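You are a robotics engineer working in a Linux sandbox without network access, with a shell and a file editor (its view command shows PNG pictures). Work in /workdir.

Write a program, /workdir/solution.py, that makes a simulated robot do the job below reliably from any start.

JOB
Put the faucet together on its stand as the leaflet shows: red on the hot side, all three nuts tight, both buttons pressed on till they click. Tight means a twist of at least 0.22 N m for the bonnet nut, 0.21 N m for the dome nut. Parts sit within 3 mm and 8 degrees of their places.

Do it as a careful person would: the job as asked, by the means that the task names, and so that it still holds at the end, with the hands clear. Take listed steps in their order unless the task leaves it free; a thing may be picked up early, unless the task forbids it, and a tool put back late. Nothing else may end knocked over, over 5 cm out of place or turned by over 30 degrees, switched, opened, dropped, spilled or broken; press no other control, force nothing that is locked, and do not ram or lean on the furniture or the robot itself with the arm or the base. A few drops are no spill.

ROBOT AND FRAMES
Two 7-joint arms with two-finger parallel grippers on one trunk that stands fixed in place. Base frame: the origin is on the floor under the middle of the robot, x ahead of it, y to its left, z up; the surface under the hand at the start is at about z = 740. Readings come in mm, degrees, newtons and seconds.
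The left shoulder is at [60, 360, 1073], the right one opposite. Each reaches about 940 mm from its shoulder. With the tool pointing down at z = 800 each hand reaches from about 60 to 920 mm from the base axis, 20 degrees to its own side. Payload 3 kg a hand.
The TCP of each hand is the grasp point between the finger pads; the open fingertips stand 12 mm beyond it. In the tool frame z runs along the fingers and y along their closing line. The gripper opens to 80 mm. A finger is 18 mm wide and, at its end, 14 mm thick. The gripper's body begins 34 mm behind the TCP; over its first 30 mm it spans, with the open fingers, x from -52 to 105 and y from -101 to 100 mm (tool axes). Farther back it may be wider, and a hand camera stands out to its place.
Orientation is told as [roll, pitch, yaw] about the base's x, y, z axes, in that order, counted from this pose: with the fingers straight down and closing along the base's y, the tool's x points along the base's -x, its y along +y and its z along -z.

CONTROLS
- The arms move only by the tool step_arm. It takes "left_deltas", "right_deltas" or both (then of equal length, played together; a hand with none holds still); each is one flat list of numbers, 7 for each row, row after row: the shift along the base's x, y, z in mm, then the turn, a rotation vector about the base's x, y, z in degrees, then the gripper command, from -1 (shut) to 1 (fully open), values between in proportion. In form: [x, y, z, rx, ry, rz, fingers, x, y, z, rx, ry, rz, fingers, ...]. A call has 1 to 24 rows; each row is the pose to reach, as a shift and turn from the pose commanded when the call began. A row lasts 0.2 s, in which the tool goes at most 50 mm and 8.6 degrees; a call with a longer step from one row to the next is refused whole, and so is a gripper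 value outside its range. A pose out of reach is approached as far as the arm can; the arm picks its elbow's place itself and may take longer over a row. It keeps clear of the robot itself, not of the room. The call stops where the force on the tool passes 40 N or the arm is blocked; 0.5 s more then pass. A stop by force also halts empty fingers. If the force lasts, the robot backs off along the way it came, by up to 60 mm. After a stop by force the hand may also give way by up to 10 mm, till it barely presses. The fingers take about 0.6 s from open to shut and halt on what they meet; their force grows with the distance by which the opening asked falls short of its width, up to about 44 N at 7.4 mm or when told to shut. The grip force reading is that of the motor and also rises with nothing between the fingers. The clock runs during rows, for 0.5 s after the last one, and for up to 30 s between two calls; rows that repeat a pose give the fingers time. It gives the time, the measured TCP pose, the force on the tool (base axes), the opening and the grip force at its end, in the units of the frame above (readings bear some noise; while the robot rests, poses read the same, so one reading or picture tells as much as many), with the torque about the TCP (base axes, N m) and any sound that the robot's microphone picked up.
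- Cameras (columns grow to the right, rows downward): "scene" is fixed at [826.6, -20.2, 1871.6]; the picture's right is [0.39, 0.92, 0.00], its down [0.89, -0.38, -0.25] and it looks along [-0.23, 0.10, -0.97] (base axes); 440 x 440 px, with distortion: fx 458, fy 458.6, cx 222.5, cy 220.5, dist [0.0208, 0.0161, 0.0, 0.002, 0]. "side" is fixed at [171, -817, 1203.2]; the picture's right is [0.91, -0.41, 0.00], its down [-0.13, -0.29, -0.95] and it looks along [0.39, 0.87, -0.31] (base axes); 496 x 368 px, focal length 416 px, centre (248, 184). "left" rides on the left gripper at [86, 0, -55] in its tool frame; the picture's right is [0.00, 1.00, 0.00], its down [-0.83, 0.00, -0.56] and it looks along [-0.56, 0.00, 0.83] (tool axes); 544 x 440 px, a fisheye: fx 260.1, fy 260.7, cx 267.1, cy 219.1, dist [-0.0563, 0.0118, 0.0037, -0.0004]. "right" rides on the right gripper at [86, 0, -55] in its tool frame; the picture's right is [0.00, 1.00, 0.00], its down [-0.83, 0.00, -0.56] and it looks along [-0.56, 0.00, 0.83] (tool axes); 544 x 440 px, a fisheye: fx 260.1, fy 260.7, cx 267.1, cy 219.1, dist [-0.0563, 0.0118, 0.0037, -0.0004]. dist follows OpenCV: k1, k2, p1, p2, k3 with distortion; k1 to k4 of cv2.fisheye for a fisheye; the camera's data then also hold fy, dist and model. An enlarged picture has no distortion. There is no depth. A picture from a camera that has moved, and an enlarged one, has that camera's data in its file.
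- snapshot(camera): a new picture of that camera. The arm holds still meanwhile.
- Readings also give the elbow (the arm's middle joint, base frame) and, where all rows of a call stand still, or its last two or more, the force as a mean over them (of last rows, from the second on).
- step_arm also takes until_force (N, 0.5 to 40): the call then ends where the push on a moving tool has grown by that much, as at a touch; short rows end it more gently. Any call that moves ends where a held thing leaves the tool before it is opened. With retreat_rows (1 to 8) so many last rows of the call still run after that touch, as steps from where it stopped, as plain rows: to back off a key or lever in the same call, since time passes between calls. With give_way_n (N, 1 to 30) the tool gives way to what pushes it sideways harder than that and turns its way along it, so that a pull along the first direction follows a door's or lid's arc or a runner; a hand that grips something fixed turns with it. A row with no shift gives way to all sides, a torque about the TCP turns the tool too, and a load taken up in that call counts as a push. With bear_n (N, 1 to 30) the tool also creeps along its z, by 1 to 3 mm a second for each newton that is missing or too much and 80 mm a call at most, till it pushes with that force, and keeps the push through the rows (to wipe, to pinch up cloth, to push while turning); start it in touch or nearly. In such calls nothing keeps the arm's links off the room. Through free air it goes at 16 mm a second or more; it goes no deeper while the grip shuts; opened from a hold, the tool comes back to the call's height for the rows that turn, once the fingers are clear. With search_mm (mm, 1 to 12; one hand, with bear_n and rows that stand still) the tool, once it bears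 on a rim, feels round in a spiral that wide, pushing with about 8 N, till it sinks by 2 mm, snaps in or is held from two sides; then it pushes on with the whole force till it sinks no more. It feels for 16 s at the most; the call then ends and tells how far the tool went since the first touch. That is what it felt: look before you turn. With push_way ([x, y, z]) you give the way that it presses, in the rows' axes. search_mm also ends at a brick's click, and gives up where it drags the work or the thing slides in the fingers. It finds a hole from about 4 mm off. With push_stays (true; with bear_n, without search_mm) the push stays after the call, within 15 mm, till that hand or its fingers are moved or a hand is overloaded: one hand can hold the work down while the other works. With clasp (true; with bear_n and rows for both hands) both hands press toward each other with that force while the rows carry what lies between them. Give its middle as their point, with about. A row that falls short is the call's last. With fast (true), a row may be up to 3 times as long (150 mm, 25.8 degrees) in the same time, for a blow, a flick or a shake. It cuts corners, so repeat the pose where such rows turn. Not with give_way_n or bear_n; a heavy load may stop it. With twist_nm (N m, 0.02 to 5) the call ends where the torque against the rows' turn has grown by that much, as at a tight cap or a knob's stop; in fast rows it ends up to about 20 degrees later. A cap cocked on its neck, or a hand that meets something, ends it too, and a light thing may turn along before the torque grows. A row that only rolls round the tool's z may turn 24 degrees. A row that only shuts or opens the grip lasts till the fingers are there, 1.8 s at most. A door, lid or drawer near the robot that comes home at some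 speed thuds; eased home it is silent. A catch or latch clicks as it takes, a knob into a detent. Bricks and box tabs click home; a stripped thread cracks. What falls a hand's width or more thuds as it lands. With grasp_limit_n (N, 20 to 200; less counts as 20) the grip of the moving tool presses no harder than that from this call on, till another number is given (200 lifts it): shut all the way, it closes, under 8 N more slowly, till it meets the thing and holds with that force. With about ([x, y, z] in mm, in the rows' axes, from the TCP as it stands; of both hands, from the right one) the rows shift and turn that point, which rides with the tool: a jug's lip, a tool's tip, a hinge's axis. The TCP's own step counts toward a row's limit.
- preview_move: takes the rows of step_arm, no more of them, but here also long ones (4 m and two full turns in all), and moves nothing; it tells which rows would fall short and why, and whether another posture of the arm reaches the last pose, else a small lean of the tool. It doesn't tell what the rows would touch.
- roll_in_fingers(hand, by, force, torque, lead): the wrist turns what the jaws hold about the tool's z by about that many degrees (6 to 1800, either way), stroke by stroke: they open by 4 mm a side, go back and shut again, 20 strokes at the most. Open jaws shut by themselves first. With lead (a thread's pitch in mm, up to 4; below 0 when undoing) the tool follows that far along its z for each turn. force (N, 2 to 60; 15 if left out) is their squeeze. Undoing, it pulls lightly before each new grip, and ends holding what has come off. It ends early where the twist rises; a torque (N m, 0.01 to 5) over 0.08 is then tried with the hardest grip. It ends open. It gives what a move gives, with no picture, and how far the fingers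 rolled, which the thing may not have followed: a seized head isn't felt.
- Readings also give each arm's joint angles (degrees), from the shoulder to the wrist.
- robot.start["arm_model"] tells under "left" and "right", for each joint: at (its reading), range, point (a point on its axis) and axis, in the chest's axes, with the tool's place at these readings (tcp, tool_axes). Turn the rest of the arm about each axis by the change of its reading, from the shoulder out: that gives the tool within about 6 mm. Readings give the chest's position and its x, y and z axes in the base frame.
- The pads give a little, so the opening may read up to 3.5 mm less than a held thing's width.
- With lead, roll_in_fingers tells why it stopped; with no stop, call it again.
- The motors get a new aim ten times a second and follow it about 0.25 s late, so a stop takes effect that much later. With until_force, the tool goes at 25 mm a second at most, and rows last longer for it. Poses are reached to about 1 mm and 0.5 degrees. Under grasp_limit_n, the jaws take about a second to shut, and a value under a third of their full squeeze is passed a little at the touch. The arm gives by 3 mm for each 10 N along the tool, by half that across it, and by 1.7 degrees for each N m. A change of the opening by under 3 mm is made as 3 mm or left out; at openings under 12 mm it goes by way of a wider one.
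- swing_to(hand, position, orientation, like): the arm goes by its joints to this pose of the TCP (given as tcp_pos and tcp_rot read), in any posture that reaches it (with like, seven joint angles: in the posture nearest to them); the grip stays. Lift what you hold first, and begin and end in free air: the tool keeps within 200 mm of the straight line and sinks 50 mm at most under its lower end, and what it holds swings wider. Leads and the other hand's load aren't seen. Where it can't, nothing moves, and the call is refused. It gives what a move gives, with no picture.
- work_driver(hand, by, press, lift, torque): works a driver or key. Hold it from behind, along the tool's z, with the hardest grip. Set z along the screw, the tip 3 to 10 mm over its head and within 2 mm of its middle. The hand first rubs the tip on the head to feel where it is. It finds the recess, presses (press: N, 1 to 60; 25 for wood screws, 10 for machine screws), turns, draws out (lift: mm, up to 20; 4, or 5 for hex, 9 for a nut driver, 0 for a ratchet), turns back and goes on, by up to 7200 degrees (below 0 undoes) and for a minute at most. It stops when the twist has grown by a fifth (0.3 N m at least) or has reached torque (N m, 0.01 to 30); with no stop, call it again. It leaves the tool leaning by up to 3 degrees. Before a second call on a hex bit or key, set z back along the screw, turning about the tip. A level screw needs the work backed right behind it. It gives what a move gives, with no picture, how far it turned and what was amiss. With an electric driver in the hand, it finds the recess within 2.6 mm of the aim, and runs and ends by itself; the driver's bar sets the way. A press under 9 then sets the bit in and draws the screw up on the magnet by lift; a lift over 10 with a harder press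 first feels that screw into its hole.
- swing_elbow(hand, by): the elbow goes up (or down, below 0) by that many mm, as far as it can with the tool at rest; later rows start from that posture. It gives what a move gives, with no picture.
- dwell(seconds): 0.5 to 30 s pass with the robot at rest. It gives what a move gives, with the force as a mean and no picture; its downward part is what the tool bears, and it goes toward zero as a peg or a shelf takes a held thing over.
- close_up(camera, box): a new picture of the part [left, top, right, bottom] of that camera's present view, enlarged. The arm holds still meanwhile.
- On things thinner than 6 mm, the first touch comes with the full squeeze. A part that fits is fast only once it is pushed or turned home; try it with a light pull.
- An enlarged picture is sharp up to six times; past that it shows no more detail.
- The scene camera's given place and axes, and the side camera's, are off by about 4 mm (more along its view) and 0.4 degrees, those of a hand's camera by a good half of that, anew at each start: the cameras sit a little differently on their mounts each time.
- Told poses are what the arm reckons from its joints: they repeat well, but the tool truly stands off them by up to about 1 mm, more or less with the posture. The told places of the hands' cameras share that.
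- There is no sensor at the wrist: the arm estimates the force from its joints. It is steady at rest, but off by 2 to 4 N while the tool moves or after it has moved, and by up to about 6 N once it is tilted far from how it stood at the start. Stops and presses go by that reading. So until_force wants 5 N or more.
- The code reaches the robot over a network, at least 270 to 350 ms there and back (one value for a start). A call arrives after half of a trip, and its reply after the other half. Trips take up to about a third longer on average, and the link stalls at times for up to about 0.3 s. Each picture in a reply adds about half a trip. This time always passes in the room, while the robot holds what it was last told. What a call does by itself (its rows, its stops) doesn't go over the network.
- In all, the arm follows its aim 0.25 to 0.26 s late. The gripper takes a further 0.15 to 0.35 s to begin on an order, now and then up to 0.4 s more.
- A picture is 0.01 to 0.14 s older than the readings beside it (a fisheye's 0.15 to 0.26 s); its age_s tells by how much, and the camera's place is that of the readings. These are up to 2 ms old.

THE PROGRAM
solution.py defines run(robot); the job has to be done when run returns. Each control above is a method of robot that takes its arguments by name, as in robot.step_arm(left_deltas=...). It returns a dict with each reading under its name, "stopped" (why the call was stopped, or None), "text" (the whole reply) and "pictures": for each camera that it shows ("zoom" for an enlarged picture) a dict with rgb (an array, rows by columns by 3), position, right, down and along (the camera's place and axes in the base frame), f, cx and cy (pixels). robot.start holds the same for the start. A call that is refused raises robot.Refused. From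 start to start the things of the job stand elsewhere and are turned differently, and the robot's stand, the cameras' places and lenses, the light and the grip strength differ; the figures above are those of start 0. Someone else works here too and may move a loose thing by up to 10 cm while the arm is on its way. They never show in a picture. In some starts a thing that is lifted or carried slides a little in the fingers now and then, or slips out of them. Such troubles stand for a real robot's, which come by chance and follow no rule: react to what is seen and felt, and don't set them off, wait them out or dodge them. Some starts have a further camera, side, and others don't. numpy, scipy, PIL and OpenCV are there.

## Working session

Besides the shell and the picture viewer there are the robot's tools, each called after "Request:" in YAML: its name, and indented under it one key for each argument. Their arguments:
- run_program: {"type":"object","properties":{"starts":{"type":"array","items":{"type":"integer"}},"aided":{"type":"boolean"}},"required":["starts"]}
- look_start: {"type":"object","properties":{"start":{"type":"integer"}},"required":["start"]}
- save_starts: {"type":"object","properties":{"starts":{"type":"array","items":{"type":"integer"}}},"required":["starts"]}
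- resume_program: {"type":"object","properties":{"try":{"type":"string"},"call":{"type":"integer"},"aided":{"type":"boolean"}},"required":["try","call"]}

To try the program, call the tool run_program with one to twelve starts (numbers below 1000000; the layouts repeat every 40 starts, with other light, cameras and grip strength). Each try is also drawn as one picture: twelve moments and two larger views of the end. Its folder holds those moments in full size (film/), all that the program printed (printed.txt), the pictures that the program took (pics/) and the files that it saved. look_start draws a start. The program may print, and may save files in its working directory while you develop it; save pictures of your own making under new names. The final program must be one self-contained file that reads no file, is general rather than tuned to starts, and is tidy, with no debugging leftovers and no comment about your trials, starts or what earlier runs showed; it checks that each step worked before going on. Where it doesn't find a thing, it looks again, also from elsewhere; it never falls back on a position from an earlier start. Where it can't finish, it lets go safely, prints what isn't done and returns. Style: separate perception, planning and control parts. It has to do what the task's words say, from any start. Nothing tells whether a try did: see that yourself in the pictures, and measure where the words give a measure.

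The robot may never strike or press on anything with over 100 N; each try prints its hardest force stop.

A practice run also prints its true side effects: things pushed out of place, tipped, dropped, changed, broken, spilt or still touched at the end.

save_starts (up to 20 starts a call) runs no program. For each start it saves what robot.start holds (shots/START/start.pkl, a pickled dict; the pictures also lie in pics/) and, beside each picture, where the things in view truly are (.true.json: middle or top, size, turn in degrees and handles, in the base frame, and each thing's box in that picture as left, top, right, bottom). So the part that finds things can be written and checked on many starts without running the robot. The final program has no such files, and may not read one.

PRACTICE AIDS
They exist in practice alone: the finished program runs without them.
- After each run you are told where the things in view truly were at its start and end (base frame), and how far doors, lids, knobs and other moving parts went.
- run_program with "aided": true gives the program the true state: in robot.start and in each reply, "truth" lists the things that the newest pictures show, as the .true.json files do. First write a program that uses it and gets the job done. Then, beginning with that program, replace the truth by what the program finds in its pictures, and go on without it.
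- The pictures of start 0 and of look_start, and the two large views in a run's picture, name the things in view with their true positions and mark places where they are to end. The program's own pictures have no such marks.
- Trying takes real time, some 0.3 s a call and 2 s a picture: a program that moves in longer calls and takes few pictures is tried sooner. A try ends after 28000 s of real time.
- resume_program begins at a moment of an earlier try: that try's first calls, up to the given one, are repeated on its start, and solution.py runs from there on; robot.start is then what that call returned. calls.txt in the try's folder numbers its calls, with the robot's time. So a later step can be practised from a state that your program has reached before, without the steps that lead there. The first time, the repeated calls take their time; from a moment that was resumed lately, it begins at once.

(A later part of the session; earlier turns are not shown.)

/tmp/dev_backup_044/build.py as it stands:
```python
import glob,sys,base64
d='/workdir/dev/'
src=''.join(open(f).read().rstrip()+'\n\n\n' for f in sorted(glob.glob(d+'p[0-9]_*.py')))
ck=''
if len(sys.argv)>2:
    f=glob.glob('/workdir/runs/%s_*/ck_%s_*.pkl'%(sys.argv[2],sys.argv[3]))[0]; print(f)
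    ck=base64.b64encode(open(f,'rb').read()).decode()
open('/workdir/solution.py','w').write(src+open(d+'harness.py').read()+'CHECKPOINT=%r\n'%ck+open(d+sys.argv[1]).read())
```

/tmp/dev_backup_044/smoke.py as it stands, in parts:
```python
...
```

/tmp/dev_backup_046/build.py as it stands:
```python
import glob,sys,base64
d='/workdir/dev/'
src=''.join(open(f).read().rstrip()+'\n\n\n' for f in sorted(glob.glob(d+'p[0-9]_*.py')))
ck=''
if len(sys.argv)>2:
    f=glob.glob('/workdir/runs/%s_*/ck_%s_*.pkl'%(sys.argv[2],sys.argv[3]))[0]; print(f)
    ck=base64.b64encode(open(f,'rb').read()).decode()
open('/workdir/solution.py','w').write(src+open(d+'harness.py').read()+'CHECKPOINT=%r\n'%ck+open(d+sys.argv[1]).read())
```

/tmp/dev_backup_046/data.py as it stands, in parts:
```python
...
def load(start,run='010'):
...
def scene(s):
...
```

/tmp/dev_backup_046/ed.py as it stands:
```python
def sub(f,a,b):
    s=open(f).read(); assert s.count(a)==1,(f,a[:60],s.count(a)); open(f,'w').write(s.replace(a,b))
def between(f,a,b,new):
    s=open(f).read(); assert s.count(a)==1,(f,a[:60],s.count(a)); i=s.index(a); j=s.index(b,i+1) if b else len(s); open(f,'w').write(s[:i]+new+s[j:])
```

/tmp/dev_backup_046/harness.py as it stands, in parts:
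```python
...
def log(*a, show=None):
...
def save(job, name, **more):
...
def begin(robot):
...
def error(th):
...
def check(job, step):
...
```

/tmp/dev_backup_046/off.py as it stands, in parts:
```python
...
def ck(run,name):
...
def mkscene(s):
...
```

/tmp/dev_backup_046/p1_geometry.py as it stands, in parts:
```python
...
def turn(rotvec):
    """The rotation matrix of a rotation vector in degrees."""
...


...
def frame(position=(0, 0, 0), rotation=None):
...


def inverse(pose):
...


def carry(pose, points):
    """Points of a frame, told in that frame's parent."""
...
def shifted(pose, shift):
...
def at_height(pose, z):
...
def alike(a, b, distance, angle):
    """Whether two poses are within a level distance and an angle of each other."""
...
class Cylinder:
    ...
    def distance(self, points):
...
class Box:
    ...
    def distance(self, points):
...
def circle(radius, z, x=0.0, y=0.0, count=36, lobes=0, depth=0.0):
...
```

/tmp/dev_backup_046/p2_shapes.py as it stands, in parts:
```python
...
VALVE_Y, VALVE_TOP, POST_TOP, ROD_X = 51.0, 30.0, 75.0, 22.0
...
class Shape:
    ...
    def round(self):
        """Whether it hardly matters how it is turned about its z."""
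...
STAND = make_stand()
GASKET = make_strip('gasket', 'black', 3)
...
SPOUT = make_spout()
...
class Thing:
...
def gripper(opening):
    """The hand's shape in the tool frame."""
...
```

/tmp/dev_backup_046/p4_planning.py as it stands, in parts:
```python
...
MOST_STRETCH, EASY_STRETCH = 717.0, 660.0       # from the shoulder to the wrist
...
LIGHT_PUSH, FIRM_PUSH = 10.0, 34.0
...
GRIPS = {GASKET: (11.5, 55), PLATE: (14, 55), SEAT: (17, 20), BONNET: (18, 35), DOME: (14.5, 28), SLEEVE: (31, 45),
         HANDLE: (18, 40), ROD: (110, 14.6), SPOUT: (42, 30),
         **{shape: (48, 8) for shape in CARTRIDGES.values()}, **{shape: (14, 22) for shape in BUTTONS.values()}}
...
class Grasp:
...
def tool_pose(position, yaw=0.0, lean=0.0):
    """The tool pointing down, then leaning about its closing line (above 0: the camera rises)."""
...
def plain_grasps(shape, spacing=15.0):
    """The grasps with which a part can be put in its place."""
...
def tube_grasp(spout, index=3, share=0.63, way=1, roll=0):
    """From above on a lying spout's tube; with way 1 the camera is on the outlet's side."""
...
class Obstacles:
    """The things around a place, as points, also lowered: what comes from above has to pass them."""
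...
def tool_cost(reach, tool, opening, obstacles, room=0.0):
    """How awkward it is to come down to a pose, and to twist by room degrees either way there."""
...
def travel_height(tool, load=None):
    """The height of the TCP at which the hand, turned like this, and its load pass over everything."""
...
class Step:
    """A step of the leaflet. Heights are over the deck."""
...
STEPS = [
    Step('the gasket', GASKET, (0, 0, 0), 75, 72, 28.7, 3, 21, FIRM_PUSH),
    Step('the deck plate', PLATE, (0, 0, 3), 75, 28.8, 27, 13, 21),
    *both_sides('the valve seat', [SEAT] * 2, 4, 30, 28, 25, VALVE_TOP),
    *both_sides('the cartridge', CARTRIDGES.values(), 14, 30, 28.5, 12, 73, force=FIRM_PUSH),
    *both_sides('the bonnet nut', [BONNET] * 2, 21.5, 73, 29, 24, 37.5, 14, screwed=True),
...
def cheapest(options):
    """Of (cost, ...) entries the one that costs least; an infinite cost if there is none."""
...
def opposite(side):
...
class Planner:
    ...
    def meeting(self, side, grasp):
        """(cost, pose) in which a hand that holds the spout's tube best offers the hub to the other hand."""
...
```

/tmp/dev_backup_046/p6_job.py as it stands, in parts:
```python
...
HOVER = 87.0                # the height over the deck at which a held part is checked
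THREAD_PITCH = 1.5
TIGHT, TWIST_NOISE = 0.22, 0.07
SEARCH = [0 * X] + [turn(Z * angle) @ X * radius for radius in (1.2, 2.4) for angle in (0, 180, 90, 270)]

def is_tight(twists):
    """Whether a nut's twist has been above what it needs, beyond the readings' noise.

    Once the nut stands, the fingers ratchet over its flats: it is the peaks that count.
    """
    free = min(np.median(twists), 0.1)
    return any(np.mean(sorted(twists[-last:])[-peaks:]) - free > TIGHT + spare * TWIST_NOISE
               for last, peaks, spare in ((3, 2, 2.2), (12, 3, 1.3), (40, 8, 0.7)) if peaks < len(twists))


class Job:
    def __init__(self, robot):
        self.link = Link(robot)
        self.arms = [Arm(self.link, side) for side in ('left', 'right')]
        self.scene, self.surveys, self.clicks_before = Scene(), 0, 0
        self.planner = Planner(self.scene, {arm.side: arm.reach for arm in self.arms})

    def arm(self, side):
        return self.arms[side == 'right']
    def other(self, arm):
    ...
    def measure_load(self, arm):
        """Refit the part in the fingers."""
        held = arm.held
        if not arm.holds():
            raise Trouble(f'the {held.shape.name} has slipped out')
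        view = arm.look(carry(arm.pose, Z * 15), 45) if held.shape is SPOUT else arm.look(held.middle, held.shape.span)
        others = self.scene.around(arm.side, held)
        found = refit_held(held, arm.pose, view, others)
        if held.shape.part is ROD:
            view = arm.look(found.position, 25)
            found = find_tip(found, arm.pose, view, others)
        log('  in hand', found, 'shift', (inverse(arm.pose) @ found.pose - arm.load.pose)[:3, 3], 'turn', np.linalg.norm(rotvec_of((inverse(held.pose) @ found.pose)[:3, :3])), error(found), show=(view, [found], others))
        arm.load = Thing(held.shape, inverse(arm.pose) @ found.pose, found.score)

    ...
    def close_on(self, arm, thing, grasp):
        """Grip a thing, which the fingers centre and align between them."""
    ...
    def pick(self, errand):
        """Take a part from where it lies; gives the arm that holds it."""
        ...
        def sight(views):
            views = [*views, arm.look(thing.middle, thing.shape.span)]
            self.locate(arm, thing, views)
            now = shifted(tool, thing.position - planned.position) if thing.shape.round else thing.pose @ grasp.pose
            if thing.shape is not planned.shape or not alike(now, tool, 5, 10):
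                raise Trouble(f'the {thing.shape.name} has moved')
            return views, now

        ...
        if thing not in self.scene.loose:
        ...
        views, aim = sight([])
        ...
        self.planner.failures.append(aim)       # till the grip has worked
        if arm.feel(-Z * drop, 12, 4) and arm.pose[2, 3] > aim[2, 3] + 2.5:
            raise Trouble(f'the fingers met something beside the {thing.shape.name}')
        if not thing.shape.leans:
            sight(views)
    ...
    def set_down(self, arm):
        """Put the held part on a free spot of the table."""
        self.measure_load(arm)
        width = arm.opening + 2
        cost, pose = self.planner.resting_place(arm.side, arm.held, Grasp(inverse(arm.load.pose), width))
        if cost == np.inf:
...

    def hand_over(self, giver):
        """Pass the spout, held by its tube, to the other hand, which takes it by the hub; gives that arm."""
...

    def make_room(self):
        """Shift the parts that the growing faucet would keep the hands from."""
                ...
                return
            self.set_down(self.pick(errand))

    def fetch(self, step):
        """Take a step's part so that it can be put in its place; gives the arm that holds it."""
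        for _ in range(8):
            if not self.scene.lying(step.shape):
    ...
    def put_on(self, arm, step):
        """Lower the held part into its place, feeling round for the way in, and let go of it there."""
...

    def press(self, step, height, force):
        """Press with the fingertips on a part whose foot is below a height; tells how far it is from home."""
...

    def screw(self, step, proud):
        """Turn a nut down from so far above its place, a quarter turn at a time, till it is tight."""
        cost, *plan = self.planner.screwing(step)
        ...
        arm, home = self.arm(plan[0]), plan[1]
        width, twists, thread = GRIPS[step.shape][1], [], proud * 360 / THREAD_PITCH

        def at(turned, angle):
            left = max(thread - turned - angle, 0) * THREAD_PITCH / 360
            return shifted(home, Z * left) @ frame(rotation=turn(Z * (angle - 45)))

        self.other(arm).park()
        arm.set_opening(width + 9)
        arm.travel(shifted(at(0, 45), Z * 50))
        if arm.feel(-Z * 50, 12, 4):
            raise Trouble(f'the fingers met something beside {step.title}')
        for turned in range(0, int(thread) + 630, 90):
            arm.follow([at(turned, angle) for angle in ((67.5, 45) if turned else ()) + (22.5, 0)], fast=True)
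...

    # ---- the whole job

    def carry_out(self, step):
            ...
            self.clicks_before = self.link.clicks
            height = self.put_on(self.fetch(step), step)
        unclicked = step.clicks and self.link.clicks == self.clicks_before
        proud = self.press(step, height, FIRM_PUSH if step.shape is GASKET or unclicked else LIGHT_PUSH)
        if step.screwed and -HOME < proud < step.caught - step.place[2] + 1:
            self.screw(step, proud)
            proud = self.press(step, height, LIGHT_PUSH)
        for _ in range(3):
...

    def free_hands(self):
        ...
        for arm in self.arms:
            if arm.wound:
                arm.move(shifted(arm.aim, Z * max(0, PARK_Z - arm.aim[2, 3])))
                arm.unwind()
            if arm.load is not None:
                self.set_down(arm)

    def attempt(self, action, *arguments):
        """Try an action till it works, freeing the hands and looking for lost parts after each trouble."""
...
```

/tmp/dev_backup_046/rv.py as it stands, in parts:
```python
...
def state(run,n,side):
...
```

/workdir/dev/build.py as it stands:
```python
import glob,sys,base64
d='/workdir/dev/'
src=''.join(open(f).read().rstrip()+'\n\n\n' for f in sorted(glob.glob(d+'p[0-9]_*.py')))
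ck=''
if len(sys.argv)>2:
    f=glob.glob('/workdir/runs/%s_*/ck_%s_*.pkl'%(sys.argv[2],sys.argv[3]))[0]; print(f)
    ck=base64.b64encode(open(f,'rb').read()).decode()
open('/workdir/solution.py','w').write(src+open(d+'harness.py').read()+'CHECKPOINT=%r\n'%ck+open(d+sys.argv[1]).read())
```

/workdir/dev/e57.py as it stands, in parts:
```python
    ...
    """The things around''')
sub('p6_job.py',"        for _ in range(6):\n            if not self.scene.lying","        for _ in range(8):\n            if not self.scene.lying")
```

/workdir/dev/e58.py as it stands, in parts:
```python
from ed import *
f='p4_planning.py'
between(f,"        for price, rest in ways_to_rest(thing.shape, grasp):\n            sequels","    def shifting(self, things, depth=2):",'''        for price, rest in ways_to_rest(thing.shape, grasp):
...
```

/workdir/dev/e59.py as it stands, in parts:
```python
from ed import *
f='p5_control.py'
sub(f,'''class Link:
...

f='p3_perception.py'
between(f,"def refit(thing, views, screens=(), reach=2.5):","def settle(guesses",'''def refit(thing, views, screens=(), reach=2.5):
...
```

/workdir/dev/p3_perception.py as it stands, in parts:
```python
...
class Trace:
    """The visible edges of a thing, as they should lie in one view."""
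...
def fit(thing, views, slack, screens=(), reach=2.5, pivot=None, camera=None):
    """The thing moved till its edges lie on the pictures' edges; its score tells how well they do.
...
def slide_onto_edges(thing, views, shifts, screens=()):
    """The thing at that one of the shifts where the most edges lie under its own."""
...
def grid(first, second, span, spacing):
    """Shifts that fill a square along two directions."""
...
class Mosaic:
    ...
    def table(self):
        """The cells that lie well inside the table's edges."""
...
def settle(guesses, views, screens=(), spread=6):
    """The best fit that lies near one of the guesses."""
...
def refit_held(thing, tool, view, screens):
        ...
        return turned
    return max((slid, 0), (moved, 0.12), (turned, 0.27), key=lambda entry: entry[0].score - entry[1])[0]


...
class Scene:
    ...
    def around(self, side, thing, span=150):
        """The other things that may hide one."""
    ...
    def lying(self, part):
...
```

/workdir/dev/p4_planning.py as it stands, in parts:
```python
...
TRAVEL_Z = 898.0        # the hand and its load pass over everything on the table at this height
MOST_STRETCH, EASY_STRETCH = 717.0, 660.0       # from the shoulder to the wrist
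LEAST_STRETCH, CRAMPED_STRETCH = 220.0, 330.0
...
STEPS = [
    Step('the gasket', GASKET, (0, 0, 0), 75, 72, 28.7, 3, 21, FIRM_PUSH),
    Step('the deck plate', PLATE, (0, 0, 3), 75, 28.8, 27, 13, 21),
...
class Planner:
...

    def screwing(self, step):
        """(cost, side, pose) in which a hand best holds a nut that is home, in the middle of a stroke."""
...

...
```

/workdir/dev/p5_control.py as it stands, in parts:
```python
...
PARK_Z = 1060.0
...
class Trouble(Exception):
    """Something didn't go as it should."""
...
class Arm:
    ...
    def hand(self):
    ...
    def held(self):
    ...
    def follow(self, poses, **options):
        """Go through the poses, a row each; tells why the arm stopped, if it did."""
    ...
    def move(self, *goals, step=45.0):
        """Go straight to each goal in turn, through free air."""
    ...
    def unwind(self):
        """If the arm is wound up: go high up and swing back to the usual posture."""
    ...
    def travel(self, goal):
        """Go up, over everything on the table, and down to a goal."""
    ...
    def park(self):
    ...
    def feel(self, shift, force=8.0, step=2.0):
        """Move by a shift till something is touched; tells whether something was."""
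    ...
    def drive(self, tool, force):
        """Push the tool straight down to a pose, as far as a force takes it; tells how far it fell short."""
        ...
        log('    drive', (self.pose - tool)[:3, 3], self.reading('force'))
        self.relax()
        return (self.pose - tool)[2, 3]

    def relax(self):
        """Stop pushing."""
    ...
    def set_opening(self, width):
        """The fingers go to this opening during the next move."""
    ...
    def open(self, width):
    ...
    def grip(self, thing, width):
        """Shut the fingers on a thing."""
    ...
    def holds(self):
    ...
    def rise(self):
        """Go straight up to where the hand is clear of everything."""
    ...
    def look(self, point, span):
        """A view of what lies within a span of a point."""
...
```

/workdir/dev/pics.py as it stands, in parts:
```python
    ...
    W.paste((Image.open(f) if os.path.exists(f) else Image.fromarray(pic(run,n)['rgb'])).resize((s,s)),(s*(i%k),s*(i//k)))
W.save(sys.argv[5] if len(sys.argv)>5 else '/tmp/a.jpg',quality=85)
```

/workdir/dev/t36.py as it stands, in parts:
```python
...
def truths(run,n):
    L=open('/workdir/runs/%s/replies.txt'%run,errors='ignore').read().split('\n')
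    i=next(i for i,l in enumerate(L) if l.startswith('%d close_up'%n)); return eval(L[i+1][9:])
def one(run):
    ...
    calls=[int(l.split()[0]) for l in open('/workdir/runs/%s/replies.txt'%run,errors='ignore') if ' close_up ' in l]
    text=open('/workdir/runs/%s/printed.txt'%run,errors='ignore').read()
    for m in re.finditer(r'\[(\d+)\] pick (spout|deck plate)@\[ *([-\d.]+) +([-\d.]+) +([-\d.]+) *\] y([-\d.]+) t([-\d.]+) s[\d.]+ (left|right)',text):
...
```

```bash
cd /workdir/dev; export OMP_NUM_THREADS=1; cat > e60.py <<'EOF'
from ed import *
# ---- planning
sub('p4_planning.py', "MOST_STRETCH, EASY_STRETCH = 717.0, 660.0", "MOST_STRETCH, EASY_STRETCH = 715.0, 660.0")
sub('p4_planning.py', "Step('the gasket', GASKET, (0, 0, 0), 75, 72, 28.7, 3, 21, FIRM_PUSH),", "Step('the gasket', GASKET, (0, 0, 0), 75, 72, 33, 3, 21, FIRM_PUSH),")
sub('p4_planning.py', '''    def screwing(self, step):''', '''    def easing(self, height):
        """(cost, side, pose) in which a hand best holds the gasket at a height on the post, leaning clear of it."""
        options = []
        for side, reach in self.reaches.items():
            spot = self.scene.stand[side] @ frame((3.5, 0, height + 1.5))
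            obstacles = Obstacles(self.scene.furniture + self.scene.loose, spot[:3, 3])
            tools = [spot @ tool_pose(0 * Z, yaw, 42) @ frame((3, 0, -6.7)) for yaw in (90, -90)]
            options += [(tool_cost(reach, tool, GRIPS[GASKET][1] + 10, obstacles), side, tool) for tool in tools]
        return cheapest(options)

    def screwing(self, step):''')
# ---- perception
sub('p3_perception.py', '''    return max((slid, 0), (moved, 0.12), (turned, 0.27), key=lambda entry: entry[0].score - entry[1])[0]
''', '''    best = max((slid, 0), (moved, 0.12), (turned, 0.27), key=lambda entry: entry[0].score - entry[1])[0]
    off_centre = carry(inverse(tool), best.middle)[1]
    return Thing(best.shape, shifted(best.pose, -off_centre * tool[:3, 1]), best.score)


def find_offered(thing, hand, view):
    """A part in the other hand, between whose pads it may have sagged or slid."""
    sagged = [Thing(thing.shape, hand.pose @ frame(rotation=turn(Y * angle)) @ inverse(hand.pose) @ thing.pose)
              for angle in range(-16, 17, 4)]
    shifts = grid(hand.pose[:3, 0], hand.pose[:3, 2], 15, 1.25)
    slid = sorted((slide_onto_edges(guess, [view], shifts, [hand]) for guess in sagged), key=lambda guess: -guess.score)
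    return max((fit(guess, [view], [2, 1, 2, 2, 2, 2], [hand], pivot=hand.pose) for guess in slid[:4]),
               key=lambda guess: guess.score)
''')
# ---- control
sub('p5_control.py', '''        self.relax()
        height = travel_height(self.aim, self.load)
''', '''        self.relax()
        self.unwind()
        height = travel_height(self.aim, self.load)
''')
# ---- job
between('p6_job.py', "def is_tight(twists):", "class Job:", '''def twist_reached(twists):
    """The twist that a nut has had at least, given the readings' noise.

    Once the nut stands, the fingers ratchet over its flats: it is the peaks that count.
    """
    return max((np.mean(sorted(twists[-last:])[-peaks:]) - spare * TWIST_NOISE
                for last, peaks, spare in ((3, 2, 2.2), (12, 3, 1.3), (40, 8, 0.7)) if peaks < len(twists)), default=0.0)


''')
between('p6_job.py', "        view = arm.look(carry(arm.pose, Z * 15), 45) if held.shape is SPOUT", "        others = self.scene.around(arm.side, held)", '''        if held.shape is SPOUT and abs(arm.load.pose[2, 2]) < 0.8:      # only chrome shows: it would mislead
            return
        view = arm.look(carry(arm.pose, Z * 15), 45) if held.shape is SPOUT else arm.look(held.middle, held.shape.span)
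''')
sub('p6_job.py', "if thing.shape is not planned.shape or not alike(now, tool, 5, 10):", "if thing.shape is not planned.shape or not alike(now, tool, 5, 10) or arm.reach.cost(now) == np.inf:")
sub('p6_job.py', '''        if arm.feel(-Z * drop, 12, 4) and arm.pose[2, 3] > aim[2, 3] + 2.5:
''', '''        arm.feel(-Z * drop, 12, 4)
        if arm.pose[2, 3] > aim[2, 3] + 2.5:
''')
sub('p6_job.py', '''        """Put the held part on a free spot of the table."""
        self.measure_load(arm)
''', '''        """Put the held part on a free spot of the table."""
        self.other(arm).park()
        self.measure_load(arm)
''')
between('p6_job.py', "    def hand_over(self, giver):", "    def make_room(self):", '''    def reach_for(self, taker, giver, grasp):
        """Bring a hand up to the part that the other one offers and grip it; gives the part as that hand sees it."""
        view = taker.look(carry(giver.held.pose, (-20, 0, 30)), 75)
        part = find_offered(giver.held, giver.hand, view)
        log('  offered', part, (inverse(giver.held.pose) @ part.pose)[:3, 3], error(part), show=(view, [part], [giver.hand]))
        taker.move(part.pose @ grasp.pose @ frame(-Z * 35))
        views = [view, taker.look(carry(part.pose, (-20, 0, 30)), 70)]
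        part = fit(part, views, [2, 2, 2, 2, 2, 2], [giver.hand], 4)
        log('  offered', part, (inverse(giver.held.pose) @ part.pose)[:3, 3], error(part), show=(views[-1], [part], [giver.hand]))
        if part.score < 0.3 or not giver.holds():
            raise Trouble(f'the {part.shape.name} was not seen in the other hand')
        tool = part.pose @ grasp.pose
        taker.move(tool @ frame(-Z * 30), tool, step=10)
        taker.grip(part, grasp.width)
        taker.load = Thing(part.shape, inverse(taker.pose) @ part.pose)
        return part

    def hand_over(self, giver):
        """Pass the spout, held by its tube, to the other hand, which takes it by the hub; gives that arm."""
        taker, grasp = self.other(giver), plain_grasps(SPOUT)[0]
        cost, pose = self.planner.meeting(giver.side, Grasp(inverse(giver.load.pose), giver.opening))
        if cost == np.inf:
            raise Trouble('the hands can not meet')
        giver.travel(pose @ inverse(giver.load.pose))
        self.measure_load(giver)
        standoff = pose @ grasp.pose @ frame(-Z * 90)
        taker.set_opening(grasp.opening + 8)
        taker.travel(standoff)
        try:
            spout = self.reach_for(taker, giver, grasp)
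        except Trouble:
            taker.open(80)
            taker.move(standoff, step=20)
            raise
        giver.open(giver.opening + 14)
        giver.move(giver.aim @ frame(-Z * 70), step=20)
        self.close_on(taker, spout, grasp)
        giver.park()
        return taker

''')
sub('p6_job.py', '''            self.set_down(self.pick(errand))
        raise Trouble(f'no hand can take the {step.shape.name}')
''', '''            self.set_down(self.pick(errand))
        for thing in self.scene.lying(step.shape):      # it may have been mistaken: look anew
            self.scene.loose.remove(thing)
        raise Trouble(f'no hand can take the {step.shape.name}')
''')
sub('p6_job.py', '''    def press(self, step, height, force):''', '''    def ease_down(self, step, height):
        """Take the gasket from a height on the post down over both valves; tells the height that it got to."""
        cost, *plan = self.planner.easing(EASED)
        if cost == np.inf:
            return height
        arm, tool, width = self.arm(plan[0]), plan[1], GRIPS[GASKET][1]
        post = self.scene.stand[arm.side]
        self.other(arm).park()
        arm.set_opening(width + 10)
        arm.travel(shifted(tool, Z * 85))
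        arm.move(shifted(tool, Z * (height - EASED + 5)), step=12)
        arm.move(shifted(tool, Z * (height - EASED)), step=4)
        arm.grip(step.part, width)
        for angle in (0, 0.8, -0.8, 1.6, -1.6):
            turned = post @ frame(rotation=turn(Z * angle)) @ inverse(post) @ tool
            arm.follow([at_height(turned, arm.aim[2, 3])])
            height = EASED + arm.drive(turned, FIRM_PUSH)
            log('  eased to', height, angle, arm.side, check(self, step))
            if height < VALVE_TOP - 4:
                break
        arm.open(width + 10)
        arm.rise()
        return height

    def press(self, step, height, force):''')
between('p6_job.py', "        for turned in range(0, int(thread) + 630, 90):", "    # ---- the whole job", '''        arm.follow([at(0, angle) for angle in (22.5, 0)], fast=True)
        idle = np.mean(list(stroke(0, 7.5)))        # what is read with nothing in the fingers
        for turned in range(0, int(thread) + 630, 90):
            arm.follow([at(turned, angle) for angle in (67.5, 45, 22.5, 0)], fast=True)
            arm.settle()
            arm.grip(step.part, width)
            for twist in stroke(turned, 7.5 if turned > thread - 330 else 90):
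                twists.append(twist - idle)
                if twist_reached(twists[:-2]) > TIGHT:      # two more steps for good measure
                    break
            arm.open(width + 9)
            if twist_reached(twists[:-2]) > TIGHT:
                break
        log('  tight', turned, 'of', thread, np.array(twists[-12:]), 'idle', idle, np.median(twists), twist_reached(twists[:-2]))
        arm.move(at(turned, 45))
        arm.rise()
        return max(twist_reached(twists[:count]) for count in range(len(twists) + 1))

''')
sub('p6_job.py', '''        """Turn a nut down from so far above its place, a quarter turn at a time, till it is tight."""''',
 '''        """Turn a nut down from so far above its place, a quarter turn at a time; tells the twist that it took."""''')
sub('p6_job.py', '''            return shifted(home, Z * left) @ frame(rotation=turn(Z * (angle - 45)))
''', '''            return shifted(home, Z * left) @ frame(rotation=turn(Z * (angle - 45)))

        def stroke(turned, stride):
            for angle in np.arange(stride, 91, stride):
                arm.follow([at(turned, angle - back) for back in np.arange(stride - 7.5, -1, -7.5)])
                yield arm.twist()
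''')
sub('p6_job.py', '''            height = self.put_on(self.fetch(step), step)
''', '''            height = self.put_on(self.fetch(step), step)
            if step.shape is GASKET:
                height = self.ease_down(step, height)
''')
sub('p6_job.py', '''            self.screw(step, proud)
''', '''            twist = self.screw(step, proud)
            if twist < TIGHT / 2:
                raise Trouble(f'{step.title} does not get tight')
            if twist < TIGHT:
                print(f'Not sure that {step.title} is tight: the fingers slip at {twist:.2f} N m or a little more.')
''')
between('p6_job.py', '''            if arm.wound:
                arm.move(shifted(arm.aim, Z * max(0, PARK_Z''', "            if arm.load is not None:\n                self.set_down", "")
sub('p6_job.py', "THREAD_PITCH = 1.5\n", "EASED = 22.5                # the height down to which a hand can hold the gasket\nTHREAD_PITCH = 1.5\n")
EOF
cp -r /workdir/dev /tmp/dev_backup_e59; python e60.py && cat > t37.py <<'EOF'
from off import *
for s in (0,4,5,9,11,14,16,17,18,19):
    try: S,P=mkscene(s)
    except KeyError: continue
    out=[]
    for side,reach in P.reaches.items():
        spot=S.stand[side]@frame((3.5,0,24)); ob=Obstacles(S.furniture+S.loose,spot[:3,3])
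        for yaw in (90,-90):
            t=spot@tool_pose(0*Z,yaw,42)@frame((3,0,-6.7)); out.append('%.1f'%tool_cost(reach,t,65,ob))
    print(s,S.stand['left'][:2,3].round(),out)
S,P=mkscene(4)
for x in (600,630,690):
  for y in (-110,-50,0,50,110):
    spot=frame((x+3.5,y,814)); print(x,y,[ '%.1f'%r.cost(spot@tool_pose(0*Z,yaw,42)@frame((3,0,-6.7))) for r in P.reaches.values() for yaw in (90,-90)])
st=Thing(STAND,frame()); 
for h in (33,26,22.5,20):
    t=frame((3.5,0,h+1.5))@tool_pose(0*Z,90,42)@frame((3,0,-6.7)); print(h,[round(float(s.distance(carry(inverse(t),st.skin)).min()),1) for s in gripper(55).solids])
EOF
python t37.py
```

```text
0 [624.  50.] ['2.4', '1.1', 'inf', '3.0']
4 [626. -50.] ['3.0', 'inf', '1.1', '2.5']
5 [625.   0.] ['2.7', '2.3', '2.4', '2.7']
9 [ 626. -100.] ['3.3', 'inf', '1.1', '2.2']
11 [625.  -0.] ['2.7', '2.3', '2.3', '2.7']
14 [625.  99.] ['2.2', '1.1', 'inf', '3.3']
16 [677.  49.] ['2.7', '2.8', 'inf', '3.2']
17 [625.  98.] ['2.2', '1.1', 'inf', '3.3']
18 [626.  -0.] ['2.7', '2.4', '2.4', '2.7']
19 [623. 100.] ['2.2', '1.1', 'inf', '3.3']
600 -110 ['2.9', 'inf', '1.0', '1.6']
600 -50 ['2.5', '3.3', '1.1', '1.9']
600 0 ['2.2', '1.3', '1.3', '2.2']
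600 50 ['1.9', '1.1', '3.3', '2.5']
600 110 ['1.6', '1.0', 'inf', '2.9']
630 -110 ['3.0', 'inf', '1.1', '1.8']
630 -50 ['2.6', 'inf', '1.1', '2.1']
630 0 ['2.3', '2.6', '2.6', '2.4']
630 50 ['2.1', '1.1', 'inf', '2.6']
630 110 ['1.8', '1.1', 'inf', '3.0']
690 -110 ['3.3', 'inf', '1.5', '2.1']
690 -50 ['2.9', 'inf', '3.4', '2.4']
690 0 ['2.7', 'inf', 'inf', '2.7']
690 50 ['2.4', '3.4', 'inf', '2.9']
690 110 ['2.1', '1.5', 'inf', '3.3']
33 [16.4, 22.4, 26.7, 23.4, 29.4, 33.6, 8.4, 35.3, 11.8, 53.7, 44.0, 78.7]
26 [16.4, 22.4, 26.7, 19.6, 29.4, 33.6, 6.0, 30.1, 6.5, 47.0, 38.2, 73.5]
22.5 [16.1, 22.4, 26.7, 16.1, 29.4, 33.6, 6.1, 27.5, 3.9, 43.7, 35.5, 70.9]
20 [13.6, 22.4, 26.8, 13.6, 28.2, 33.7, 5.8, 25.2, 2.0, 41.3, 33.7, 69.0]
```

```bash
cd /workdir/dev; cat > e61.py <<'EOF'
from ed import *
between('p6_job.py', "            for twist in stroke(turned, 7.5 if", "    # ---- the whole job", '''            for twist in stroke(turned, 7.5 if turned > thread - 330 else 90):
                twists.append(twist - idle)
                reached = max(reached, twist_reached(twists[:-2]))      # two more steps for good measure
                if reached > TIGHT:
                    break
            arm.open(width + 9)
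            if reached > TIGHT:
                break
        log('  tight', turned, 'of', thread, np.array(twists[-12:]), 'idle', idle, np.median(twists), reached)
        arm.move(at(turned, 45))
        arm.rise()
        return reached

''')
sub('p6_job.py', "        width, twists, thread = GRIPS[step.shape][1], [], proud * 360 / THREAD_PITCH\n", "        width, thread = GRIPS[step.shape][1], proud * 360 / THREAD_PITCH\n        twists, reached = [], 0.0\n")
EOF
python e61.py; cat rv.py; grep -a "^81[5-9] \|^820 " /workdir/runs/046_start10/replies.txt | cut -c1-200; grep -a -A1 "^820 " /workdir/runs/046_start10/replies.txt | cut -c1-300
```

```text
from off import *
import json,re
def pic(run,n):
    calls=[int(l.split()[0]) for l in open('/workdir/runs/%s/replies.txt'%run,errors='ignore') if ' close_up ' in l]
    f=sorted(glob.glob('/workdir/runs/%s/pics/*_zoom.json'%run),key=lambda x:int(x.split('/')[-1].split('_')[0]))[calls.index(n)]
    j={k:np.array(v) if isinstance(v,list) else v for k,v in json.load(open(f)).items()}; j['rgb']=np.array(Image.open(f.replace('.json','.png')).convert('RGB')); return j
def state(run,n,side):
    last=None
    for l in open('/workdir/runs/%s/replies.txt'%run,errors='ignore'):
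        m=re.match(r'(\d+) (?:step_arm|swing_to) (.) .*-> (\[.*?\]) (\[.*?\]) F.*? o([\d.]+) ',l)
        if m and int(m[1])<=n and m[2]==side[0]: last=m
    return frame(eval(last[3]),Rotation.from_euler('xyz',eval(last[4]),degrees=True).as_matrix()@TOOL_DOWN),float(last[5])
def view(job,run,n,side):
    pose,o=state(run,n,side); return View(pic(run,n),job.arm(side).camera,Thing(gripper(o),pose))
815 step_arm r rows2 [0.0, 0.0, 30.0, 0.0, 0.0, 0.0, -1.0] {} -> [449.4, -283.9, 789.0] [4.7, 2.4, 68.6] F[-0.6, 0.6, -2.4] o18.9 j[-21, 17, 27, 151, -23, 20, -42] 
816 close_up r
817 step_arm r rows19 [154.9, 275.4, 237.8, 22.7, -52.7, 98.2, -1.0] {} -> [604.3, -8.5, 1026.4] [-45.3, 8.1, 169.9] F[0.0, -1.3, -2.6] o18.9 j[-7, 14, 40, 121, 60, 24, -195] 
818 close_up r
819 step_arm l rows11 [142.9, -443.6, 13.6, -45.4, -4.9, -11.6, 0.1] {} -> [522.9, 76.1, 1074.4] [-44.6, -8.7, -8.8] F[-1.6, 0.0, 0.9] o41.8 j[29, -6, -7, 132, 57, 50, -27] 
820 close_up l
820 close_up l
   truth []
```

```bash
cd /workdir/dev; export OMP_NUM_THREADS=1; cat > t38.py <<'EOF'
from rv import *
import time
ims=[]
for run in sorted(glob.glob('/workdir/runs/04[456]_start*')):
    run=run.split('/')[-1]
    L=[l for l in open('/workdir/runs/%s/printed.txt'%run,errors='ignore') if 'offered' in l]
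    if len(L)<2 or not os.path.exists('/workdir/runs/%s/replies.txt'%run): continue
    n1,n2=[int(l[1:l.index(']')]) for l in L[:2]]; want=np.array(L[1].split('@[')[1].split(']')[0].split(),float)
    job=ck(run,'step1')[0]
    side=[l.split()[2] for l in open('/workdir/runs/%s/replies.txt'%run,errors='ignore') if l.startswith('%d close_up'%n1)][0]; side={'l':'left','r':'right'}[side]
    v1,v2=view(job,run,n1,side),view(job,run,n2,side); gp,o=state(run,n1,opposite(side)); hand=Thing(gripper(o),gp)
    c=[Thing(SPOUT,gp@inverse(tube_grasp(Thing(SPOUT,r)).pose)) for r in SPOUT.rests]; sp=min(c,key=lambda t:np.linalg.norm(t.position-want))
    t0=time.time(); a=find_offered(sp,hand,v1); b=fit(a,[v1,v2],[2]*6,[hand],4)
    print(run,'nominal',(inverse(b.pose)@sp.pose)[:3,3],'first',(inverse(b.pose)@a.pose)[:3,3],'s%.2f %.2f'%(a.score,b.score),'old',carry(inverse(b.pose),want),L[1].split()[-4 if ']' in L[1].split()[-1] else -4][:0],re.search(r's(0\.\d+)',L[1])[1],'%.1fs'%(time.time()-t0))
    if len(ims)<6:
        im=v2.rgb.astype(np.uint8).copy()
        for u in Trace(v2,b,[hand]).pixels: cv2.circle(im,tuple(u.astype(int).tolist()),1,(255,0,255),-1)
        ims.append(cv2.resize(im,(400,400)))
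Image.fromarray(np.vstack([np.hstack(ims[:3]),np.hstack(ims[3:6])])).save('/tmp/a.jpg')
EOF
python t38.py
```

```text
044_start4 nominal [-0.96 -0.4   1.35] first [-0.2  -0.06  0.38] s0.77 0.74 old [ 0.01 -0.05 -0.03]  0.74 0.7s
044_start5 nominal [ 0.62 -1.33 -0.32] first [-0.23  0.14 -0.22] s0.74 0.63 old [ 0.01  0.03 -0.02]  0.64 0.6s
044_start6 nominal [1.57 0.63 1.25] first [ 0.17 -0.07  0.69] s0.81 0.71 old [-2.39  0.3  -3.55]  0.58 0.6s
044_start8 nominal [ 1.08 -0.74  0.07] first [ 0.39 -0.07  0.97] s0.75 0.65 old [0.02 0.   0.03]  0.65 0.6s
045_start0 nominal [-0.32  1.51 -0.76] first [-0.05 -0.05 -0.12] s0.83 0.82 old [-2.4   0.38 -6.07]  0.59 0.6s
045_start11 nominal [ 5.48 -4.95 -0.6 ] first [ 0.43 -0.07  1.02] s0.77 0.72 old [-3.21  0.25 -4.31]  0.59 0.6s
045_start13 nominal [ 1.08  1.13 -0.19] first [ 0.24 -0.01  0.32] s0.79 0.78 old [ 0.03  0.02 -0.04]  0.78 0.7s
045_start16 nominal [0.44 0.4  0.04] first [ 0.12 -0.05  0.81] s0.74 0.77 old [ 0.    0.02 -0.06]  0.77 0.7s
045_start7 nominal [ 3.42 -4.01  0.1 ] first [ 0.74 -0.18  0.82] s0.75 0.67 old [-1.7   0.51 -3.49]  0.54 0.7s
045_start9 nominal [ 0.3   1.03 -0.87] first [-0.28  0.12 -0.54] s0.83 0.78 old [ 0.   -0.   -0.01]  0.77 0.7s
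046_start10 nominal [ 1.29  8.6  -0.21] first [0.37 0.08 0.54] s0.78 0.77 old [ 0.03 -0.04 -0.02]  0.77 0.6s
046_start11 nominal [2.52 0.55 0.9 ] first [ 1.64 -1.09  2.3 ] s0.75 0.62 old [-2.72  0.06 -3.86]  0.60 0.6s
046_start14 nominal [ 2.66 -5.52  1.51] first [ 0.07 -0.06  0.68] s0.76 0.69 old [  5.11 -12.1   -2.92]  0.24 0.6s
046_start16 nominal [-0.73  7.33 -1.22] first [-0.28 -0.04 -0.6 ] s0.72 0.73 old [-0.01  0.02  0.  ]  0.73 0.6s
046_start17 nominal [ 1.96 -4.25 -1.59] first [ 0.23 -0.24  0.02] s0.75 0.76 old [-3.37  0.16 -5.56]  0.58 0.6s
046_start18 nominal [-1.01  0.09 -0.04] first [-0.06 -0.12  0.29] s0.74 0.76 old [-0.02  0.02 -0.05]  0.75 0.6s
```

```bash
cd /workdir/dev; cat > x41.py <<'EOF'
def run(robot):
    job, m = begin(robot)
    try:
        job.attempt(job.survey)
        job.attempt(job.carry_out, STEPS[0]); save(job, 'step1')
    except Exception as e:
        import traceback; print(traceback.format_exc())
    print(' ' * 4000); print('end')
EOF
python build.py x41.py; python smoke.py
```

```text
1 close_up l
   truth []
2 step_arm l rows1 [0.0, 0.0, 0.0, 0.0, 0.0, 0.0, 0.0] {'until_force': 5.0, 'fast': True} -> [498.3, 264.7, 1145.9] [0.0, 0.0, 0.0] F[0.0, 0.0, 0.0] o80.0 j[5, -20, 7, 129, 2, 71, 10] x
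3 swing_to l rows0 [] {'hand': 'left', 'like': [1.0, 2.0]} -> [498.3, 264.7, 1145.9] [0.0, 0.0, 0.0] F[0.0, 0.0, 0.0] o80.0 j[5, -20, 7, 129, 2, 71, 10] x
```

Request:
run_program:
  starts: [15,19,16]
  aided: true

```text
start 15: the program ran to its end; ended at 1225 s after 481 calls; force stops 0; side effects: none; picture: runs/047_start15/film.png
truly, at the start (base frame, mm): deck gasket middle [696.0, 181.0, 759.0], turned -91.0 degrees; deck plate middle [559.0, 95.0, 747.0], turned 120.0 degrees; valve seat middle [398.0, -55.0, 745.0], turned 87.0 degrees; red cartridge middle [799.0, -65.0, 770.0], turned -50.0 degrees; trim sleeve middle [516.0, -309.0, 755.0], turned -108.0 degrees; faucet handle middle [649.0, -485.0, 752.0], turned -177.0 degrees; valve seat middle [508.0, 67.0, 745.0], turned 91.0 degrees; blue cartridge middle [373.0, 43.0, 770.0], turned -176.0 degrees; trim sleeve middle [749.0, -187.0, 755.0], turned 62.0 degrees; faucet handle middle [729.0, -545.0, 752.0], turned -161.0 degrees; faucet spout middle [566.0, -326.0, 753.0], turned -110.0 degrees; lift rod middle [786.0, -297.0, 810.0], turned -74.0 degrees; bonnet nut middle [472.0, -64.0, 748.0], turned -71.0 degrees; red index button middle [592.0, -438.0, 745.0], turned 34.0 degrees; bonnet nut middle [721.0, 37.0, 748.0], turned -84.0 degrees; blue index button middle [807.0, -395.0, 745.0], turned 36.0 degrees
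truly, at the end (base frame, mm): deck gasket middle [684.0, -18.0, 784.0], turned -20.0 degrees; deck plate middle [559.0, 95.0, 747.0], turned 120.0 degrees; valve seat middle [398.0, -55.0, 745.0], turned 87.0 degrees; red cartridge middle [799.0, -65.0, 770.0], turned -50.0 degrees; trim sleeve middle [516.0, -309.0, 755.0], turned -108.0 degrees; faucet handle middle [649.0, -485.0, 752.0], turned -177.0 degrees; valve seat middle [508.0, 67.0, 745.0], turned 91.0 degrees; blue cartridge middle [373.0, 43.0, 770.0], turned -176.0 degrees; trim sleeve middle [749.0, -187.0, 755.0], turned 62.0 degrees; faucet handle middle [729.0, -545.0, 752.0], turned -161.0 degrees; faucet spout middle [566.0, -326.0, 753.0], turned -110.0 degrees; lift rod middle [786.0, -297.0, 810.0], turned -74.0 degrees; bonnet nut middle [472.0, -64.0, 748.0], turned -71.0 degrees; red index button middle [592.0, -438.0, 745.0], turned 34.0 degrees; bonnet nut middle [721.0, 37.0, 748.0], turned -84.0 degrees; blue index button middle [807.0, -395.0, 745.0], turned 36.0 degrees
                                                                                                                                                                                                                                                                                                                                                                                                                                                                                                                                                                                                                                                                                                                                                                                                                                                                                                                                                                                                                                                                                                                                                                                                                                                                                                                                                                            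                                                                                                                                                                                                                                                                                                                                                                                                                                                                                                                                                                                                                                                                                                                                                                                                                                                                                                                                                                                                                                                                                                                                                                                                                   
end

start 19: the program ran to its end; ended at 209 s after 103 calls; force stops 0; side effects: none; picture: runs/047_start19/film.png
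truly, at the start (base frame, mm): deck gasket middle [646.0, 374.0, 759.0], turned -86.0 degrees; deck plate middle [541.0, 406.0, 747.0], turned 84.0 degrees; valve seat middle [454.0, 243.0, 745.0], turned -3.0 degrees; red cartridge middle [758.0, 207.0, 770.0], turned 135.0 degrees; trim sleeve middle [885.0, -205.0, 755.0], turned -82.0 degrees; faucet handle middle [569.0, -252.0, 752.0], turned -111.0 degrees; valve seat middle [408.0, 67.0, 745.0], turned 54.0 degrees; blue cartridge middle [769.0, 153.0, 770.0], turned 40.0 degrees; trim sleeve middle [466.0, -102.0, 755.0], turned -128.0 degrees; faucet handle middle [587.0, -327.0, 752.0], turned 98.0 degrees; faucet spout middle [776.0, 43.0, 753.0], turned -178.0 degrees; lift rod middle [741.0, -117.0, 810.0], turned -90.0 degrees; bonnet nut middle [832.0, 192.0, 748.0], turned -32.0 degrees; red index button middle [701.0, -300.0, 745.0], turned 114.0 degrees; bonnet nut middle [603.0, 501.0, 748.0], turned 27.0 degrees; blue index button middle [828.0, -172.0, 745.0], turned 67.0 degrees
truly, at the end (base frame, mm): deck gasket middle [629.0, 99.0, 791.0], turned -90.0 degrees; deck plate middle [541.0, 406.0, 747.0], turned 84.0 degrees; valve seat middle [454.0, 243.0, 745.0], turned -3.0 degrees; red cartridge middle [758.0, 207.0, 770.0], turned 135.0 degrees; trim sleeve middle [885.0, -205.0, 755.0], turned -82.0 degrees; faucet handle middle [569.0, -252.0, 752.0], turned -111.0 degrees; valve seat middle [408.0, 67.0, 745.0], turned 54.0 degrees; blue cartridge middle [769.0, 153.0, 770.0], turned 40.0 degrees; trim sleeve middle [466.0, -102.0, 755.0], turned -128.0 degrees; faucet handle middle [587.0, -327.0, 752.0], turned 98.0 degrees; faucet spout middle [776.0, 43.0, 753.0], turned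 -178.0 degrees; lift rod middle [741.0, -117.0, 810.0], turned -90.0 degrees; bonnet nut middle [832.0, 192.0, 748.0], turned -32.0 degrees; red index button middle [701.0, -300.0, 745.0], turned 114.0 degrees; bonnet nut middle [603.0, 501.0, 748.0], turned 27.0 degrees; blue index button middle [828.0, -172.0, 745.0], turned 67.0 degrees
                                                                                                                                                                                                                                                                                                                                                                                                                                                                                                                                                                                                                                                                                                                                                                                                                                                                                                                                                                                                                                                                                                                                                                                                                                                                                                                                                                                                                                                                                                                                                                                                                                                                                                                                                                                                                                                                                                                                                                                                                                                                                                                                         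                                                                                                                                                                                                                                                                                                                                                                                                                                                      
end

start 16: the program ran to its end; ended at 209 s after 109 calls; force stops 0; side effects: none; picture: runs/047_start16/film.png
truly, at the start (base frame, mm): deck gasket middle [675.0, 331.0, 759.0], turned -87.0 degrees; deck plate middle [918.0, 368.0, 747.0], turned -95.0 degrees; valve seat middle [803.0, 56.0, 745.0], turned 59.0 degrees; red cartridge middle [581.0, 416.0, 770.0], turned -113.0 degrees; trim sleeve middle [640.0, -244.0, 755.0], turned 2.0 degrees; faucet handle middle [574.0, -195.0, 752.0], turned -92.0 degrees; valve seat middle [494.0, -9.0, 745.0], turned 179.0 degrees; blue cartridge middle [769.0, 454.0, 770.0], turned -80.0 degrees; trim sleeve middle [881.0, 23.0, 755.0], turned -23.0 degrees; faucet handle middle [740.0, -350.0, 752.0], turned 123.0 degrees; faucet spout middle [784.0, 154.0, 753.0], turned -160.0 degrees; lift rod middle [881.0, -163.0, 810.0], turned -106.0 degrees; bonnet nut middle [451.0, 236.0, 748.0], turned 16.0 degrees; red index button middle [576.0, -91.0, 745.0], turned 132.0 degrees; bonnet nut middle [589.0, 196.0, 748.0], turned -93.0 degrees; blue index button middle [877.0, -234.0, 745.0], turned 145.0 degrees
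truly, at the end (base frame, mm): deck gasket middle [679.0, 50.0, 791.0], turned -90.0 degrees; deck plate middle [918.0, 368.0, 747.0], turned -95.0 degrees; valve seat middle [803.0, 56.0, 745.0], turned 59.0 degrees; red cartridge middle [581.0, 416.0, 770.0], turned -113.0 degrees; trim sleeve middle [640.0, -244.0, 755.0], turned 2.0 degrees; faucet handle middle [574.0, -195.0, 752.0], turned -92.0 degrees; valve seat middle [494.0, -9.0, 745.0], turned 179.0 degrees; blue cartridge middle [769.0, 454.0, 770.0], turned -80.0 degrees; trim sleeve middle [881.0, 23.0, 755.0], turned -23.0 degrees; faucet handle middle [740.0, -350.0, 752.0], turned 123.0 degrees; faucet spout middle [784.0, 154.0, 753.0], turned -160.0 degrees; lift rod middle [881.0, -163.0, 810.0], turned -106.0 degrees; bonnet nut middle [451.0, 236.0, 748.0], turned 16.0 degrees; red index button middle [576.0, -91.0, 745.0], turned 132.0 degrees; bonnet nut middle [589.0, 196.0, 748.0], turned -93.0 degrees; blue index button middle [877.0, -234.0, 745.0], turned 145.0 degrees
                                                                                                                                                                                                                                                                                                                                                                                                                                                                                                                                                                                                                                                                                                                                                                                                                                                                                                                                                                                                                                                                                                                                                                                                                                                                                                                                                                                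                                                                                                                                                                                                                                                                                                                                                                                                                                                                                                                                                                                                                                                                                                                                                                                                                                                                                                                                                                                                                                                                                                                                                                                                               
end
```

```bash
cd /workdir/runs; for s in 19 16; do grep -a "eased\|released\|pressed\|rouble" 047_start$s/printed.txt | cut -c1-150 | head; done; echo; grep -av "drive" 047_start15/printed.txt | cut -c1-170 | head -50
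```

```text
[72]   released at 32.52 clicks 0
[83]   eased to 16.71 0 left ERR [ -1.9   0.8 -16.5] tilt 1
[103]   pressed the gasket right -0.65 clicks 0 err [-1.9  0.8  0.5] tilt 0
[72]   released at 31.54 clicks 0
[84]   eased to 27.31 0 left ERR [  0.9   0.6 -29.5] tilt 1
[91]   eased to 22.11 0.80 left ERR [  0.9  -0.4 -25.5] tilt 5
[109]   pressed the gasket right 0.05 clicks 0 err [ 0.9 -0.4  0.5] tilt 0

[30] calibrated right stand@[625.  -98.6 790. ] y-0.2 t0.0 s0.86 6
[44] calibrated left stand@[624.6 -99.6 790. ] y0.3 t0.0 s0.85 6
[44] survey; missing [] 3
[44] pick gasket@[692.6 180.4 758.1] y-1.1 t2.0 s0.54 left yaw -91 lean 2 cost 2.55
[52]   gripped 54.40 39.2
[53]   in hand gasket@[692.2 181.1 758. ] y-0.4 t0.4 s0.82 shift [ 0.25 -0.01  0.03] turn 0.20 err [-0.3  0.  -0.5] tilt 0
Trouble: the left arm was stopped: stopped in row 8 (left hand): the held thing left the tool; the commanded pose is now the measured one.
[55] TROUBLE stopped in row 8 (left hand): the held thing left the tool; the commanded pose is now the measured one
[74] survey; missing ['gasket'] 3
[92] survey; missing ['gasket'] 3
Trouble: no hand can take the gasket.
[92] TROUBLE 1.26 times; it has an f, cx and cy of its own
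[113] survey; missing ['gasket'] 3
[131] survey; missing ['gasket'] 3
Trouble: no hand can take the gasket.
[131] TROUBLE 1.26 times; it has an f, cx and cy of its own
[150] survey; missing ['gasket'] 3
[155]   unwound [ 126.   -44.7 -111.4   84.1  -41.8   79.4   16.2] [-13.2  23.9   9.2  81.7  -4.   74.7  -3.7]
[170] survey; missing ['gasket'] 3
Trouble: no hand can take the gasket.
[170] TROUBLE 1.26 times; it has an f, cx and cy of its own
[190] survey; missing ['gasket'] 3
[208] survey; missing ['gasket'] 3
Trouble: no hand can take the gasket.
[208] TROUBLE 1.26 times; it has an f, cx and cy of its own
[228] survey; missing ['gasket'] 3
[246] survey; missing ['gasket'] 3
Trouble: no hand can take the gasket.
[246] TROUBLE 1.26 times; it has an f, cx and cy of its own
[262]   unwound [ 138.2  -44.3 -118.    78.3  -38.8   80.    19.5] [-8.5 28.  11.6 75.4 -5.8 77.2  3.1]
[268] survey; missing ['gasket'] 3
[286] survey; missing ['gasket'] 3
Trouble: no hand can take the gasket.
[286] TROUBLE 1.26 times; it has an f, cx and cy of its own
[293]   unwound [ 115.6  -33.3 -115.4   94.8  -31.3   72.9    6.6] [-24.   16.9  13.5  92.1  -4.4  72.   -9.7]
[308] survey; missing ['gasket'] 3
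[319]   off [-1.5 -2.3  0.9] [0.2  0.2  0.16]
[327] survey; missing ['gasket'] 3
Trouble: no hand can take the gasket.
[327] TROUBLE 1.26 times; it has an f, cx and cy of its own
[346] survey; missing ['gasket'] 3
[364] survey; missing ['gasket'] 3
Trouble: no hand can take the gasket.
[364] TROUBLE 1.26 times; it has an f, cx and cy of its own
[384] survey; missing ['gasket'] 3
[398]   unwound [ 130.4  -39.1 -120.4   84.3  -34.    76.3   12.5] [-13.2  24.2   9.2  81.5  -4.1  74.7  -3.9]
[404] survey; missing ['gasket'] 3
Trouble: no hand can take the gasket.
[404] TROUBLE 1.26 times; it has an f, cx and cy of its own
[423] survey; missing ['gasket'] 3
```

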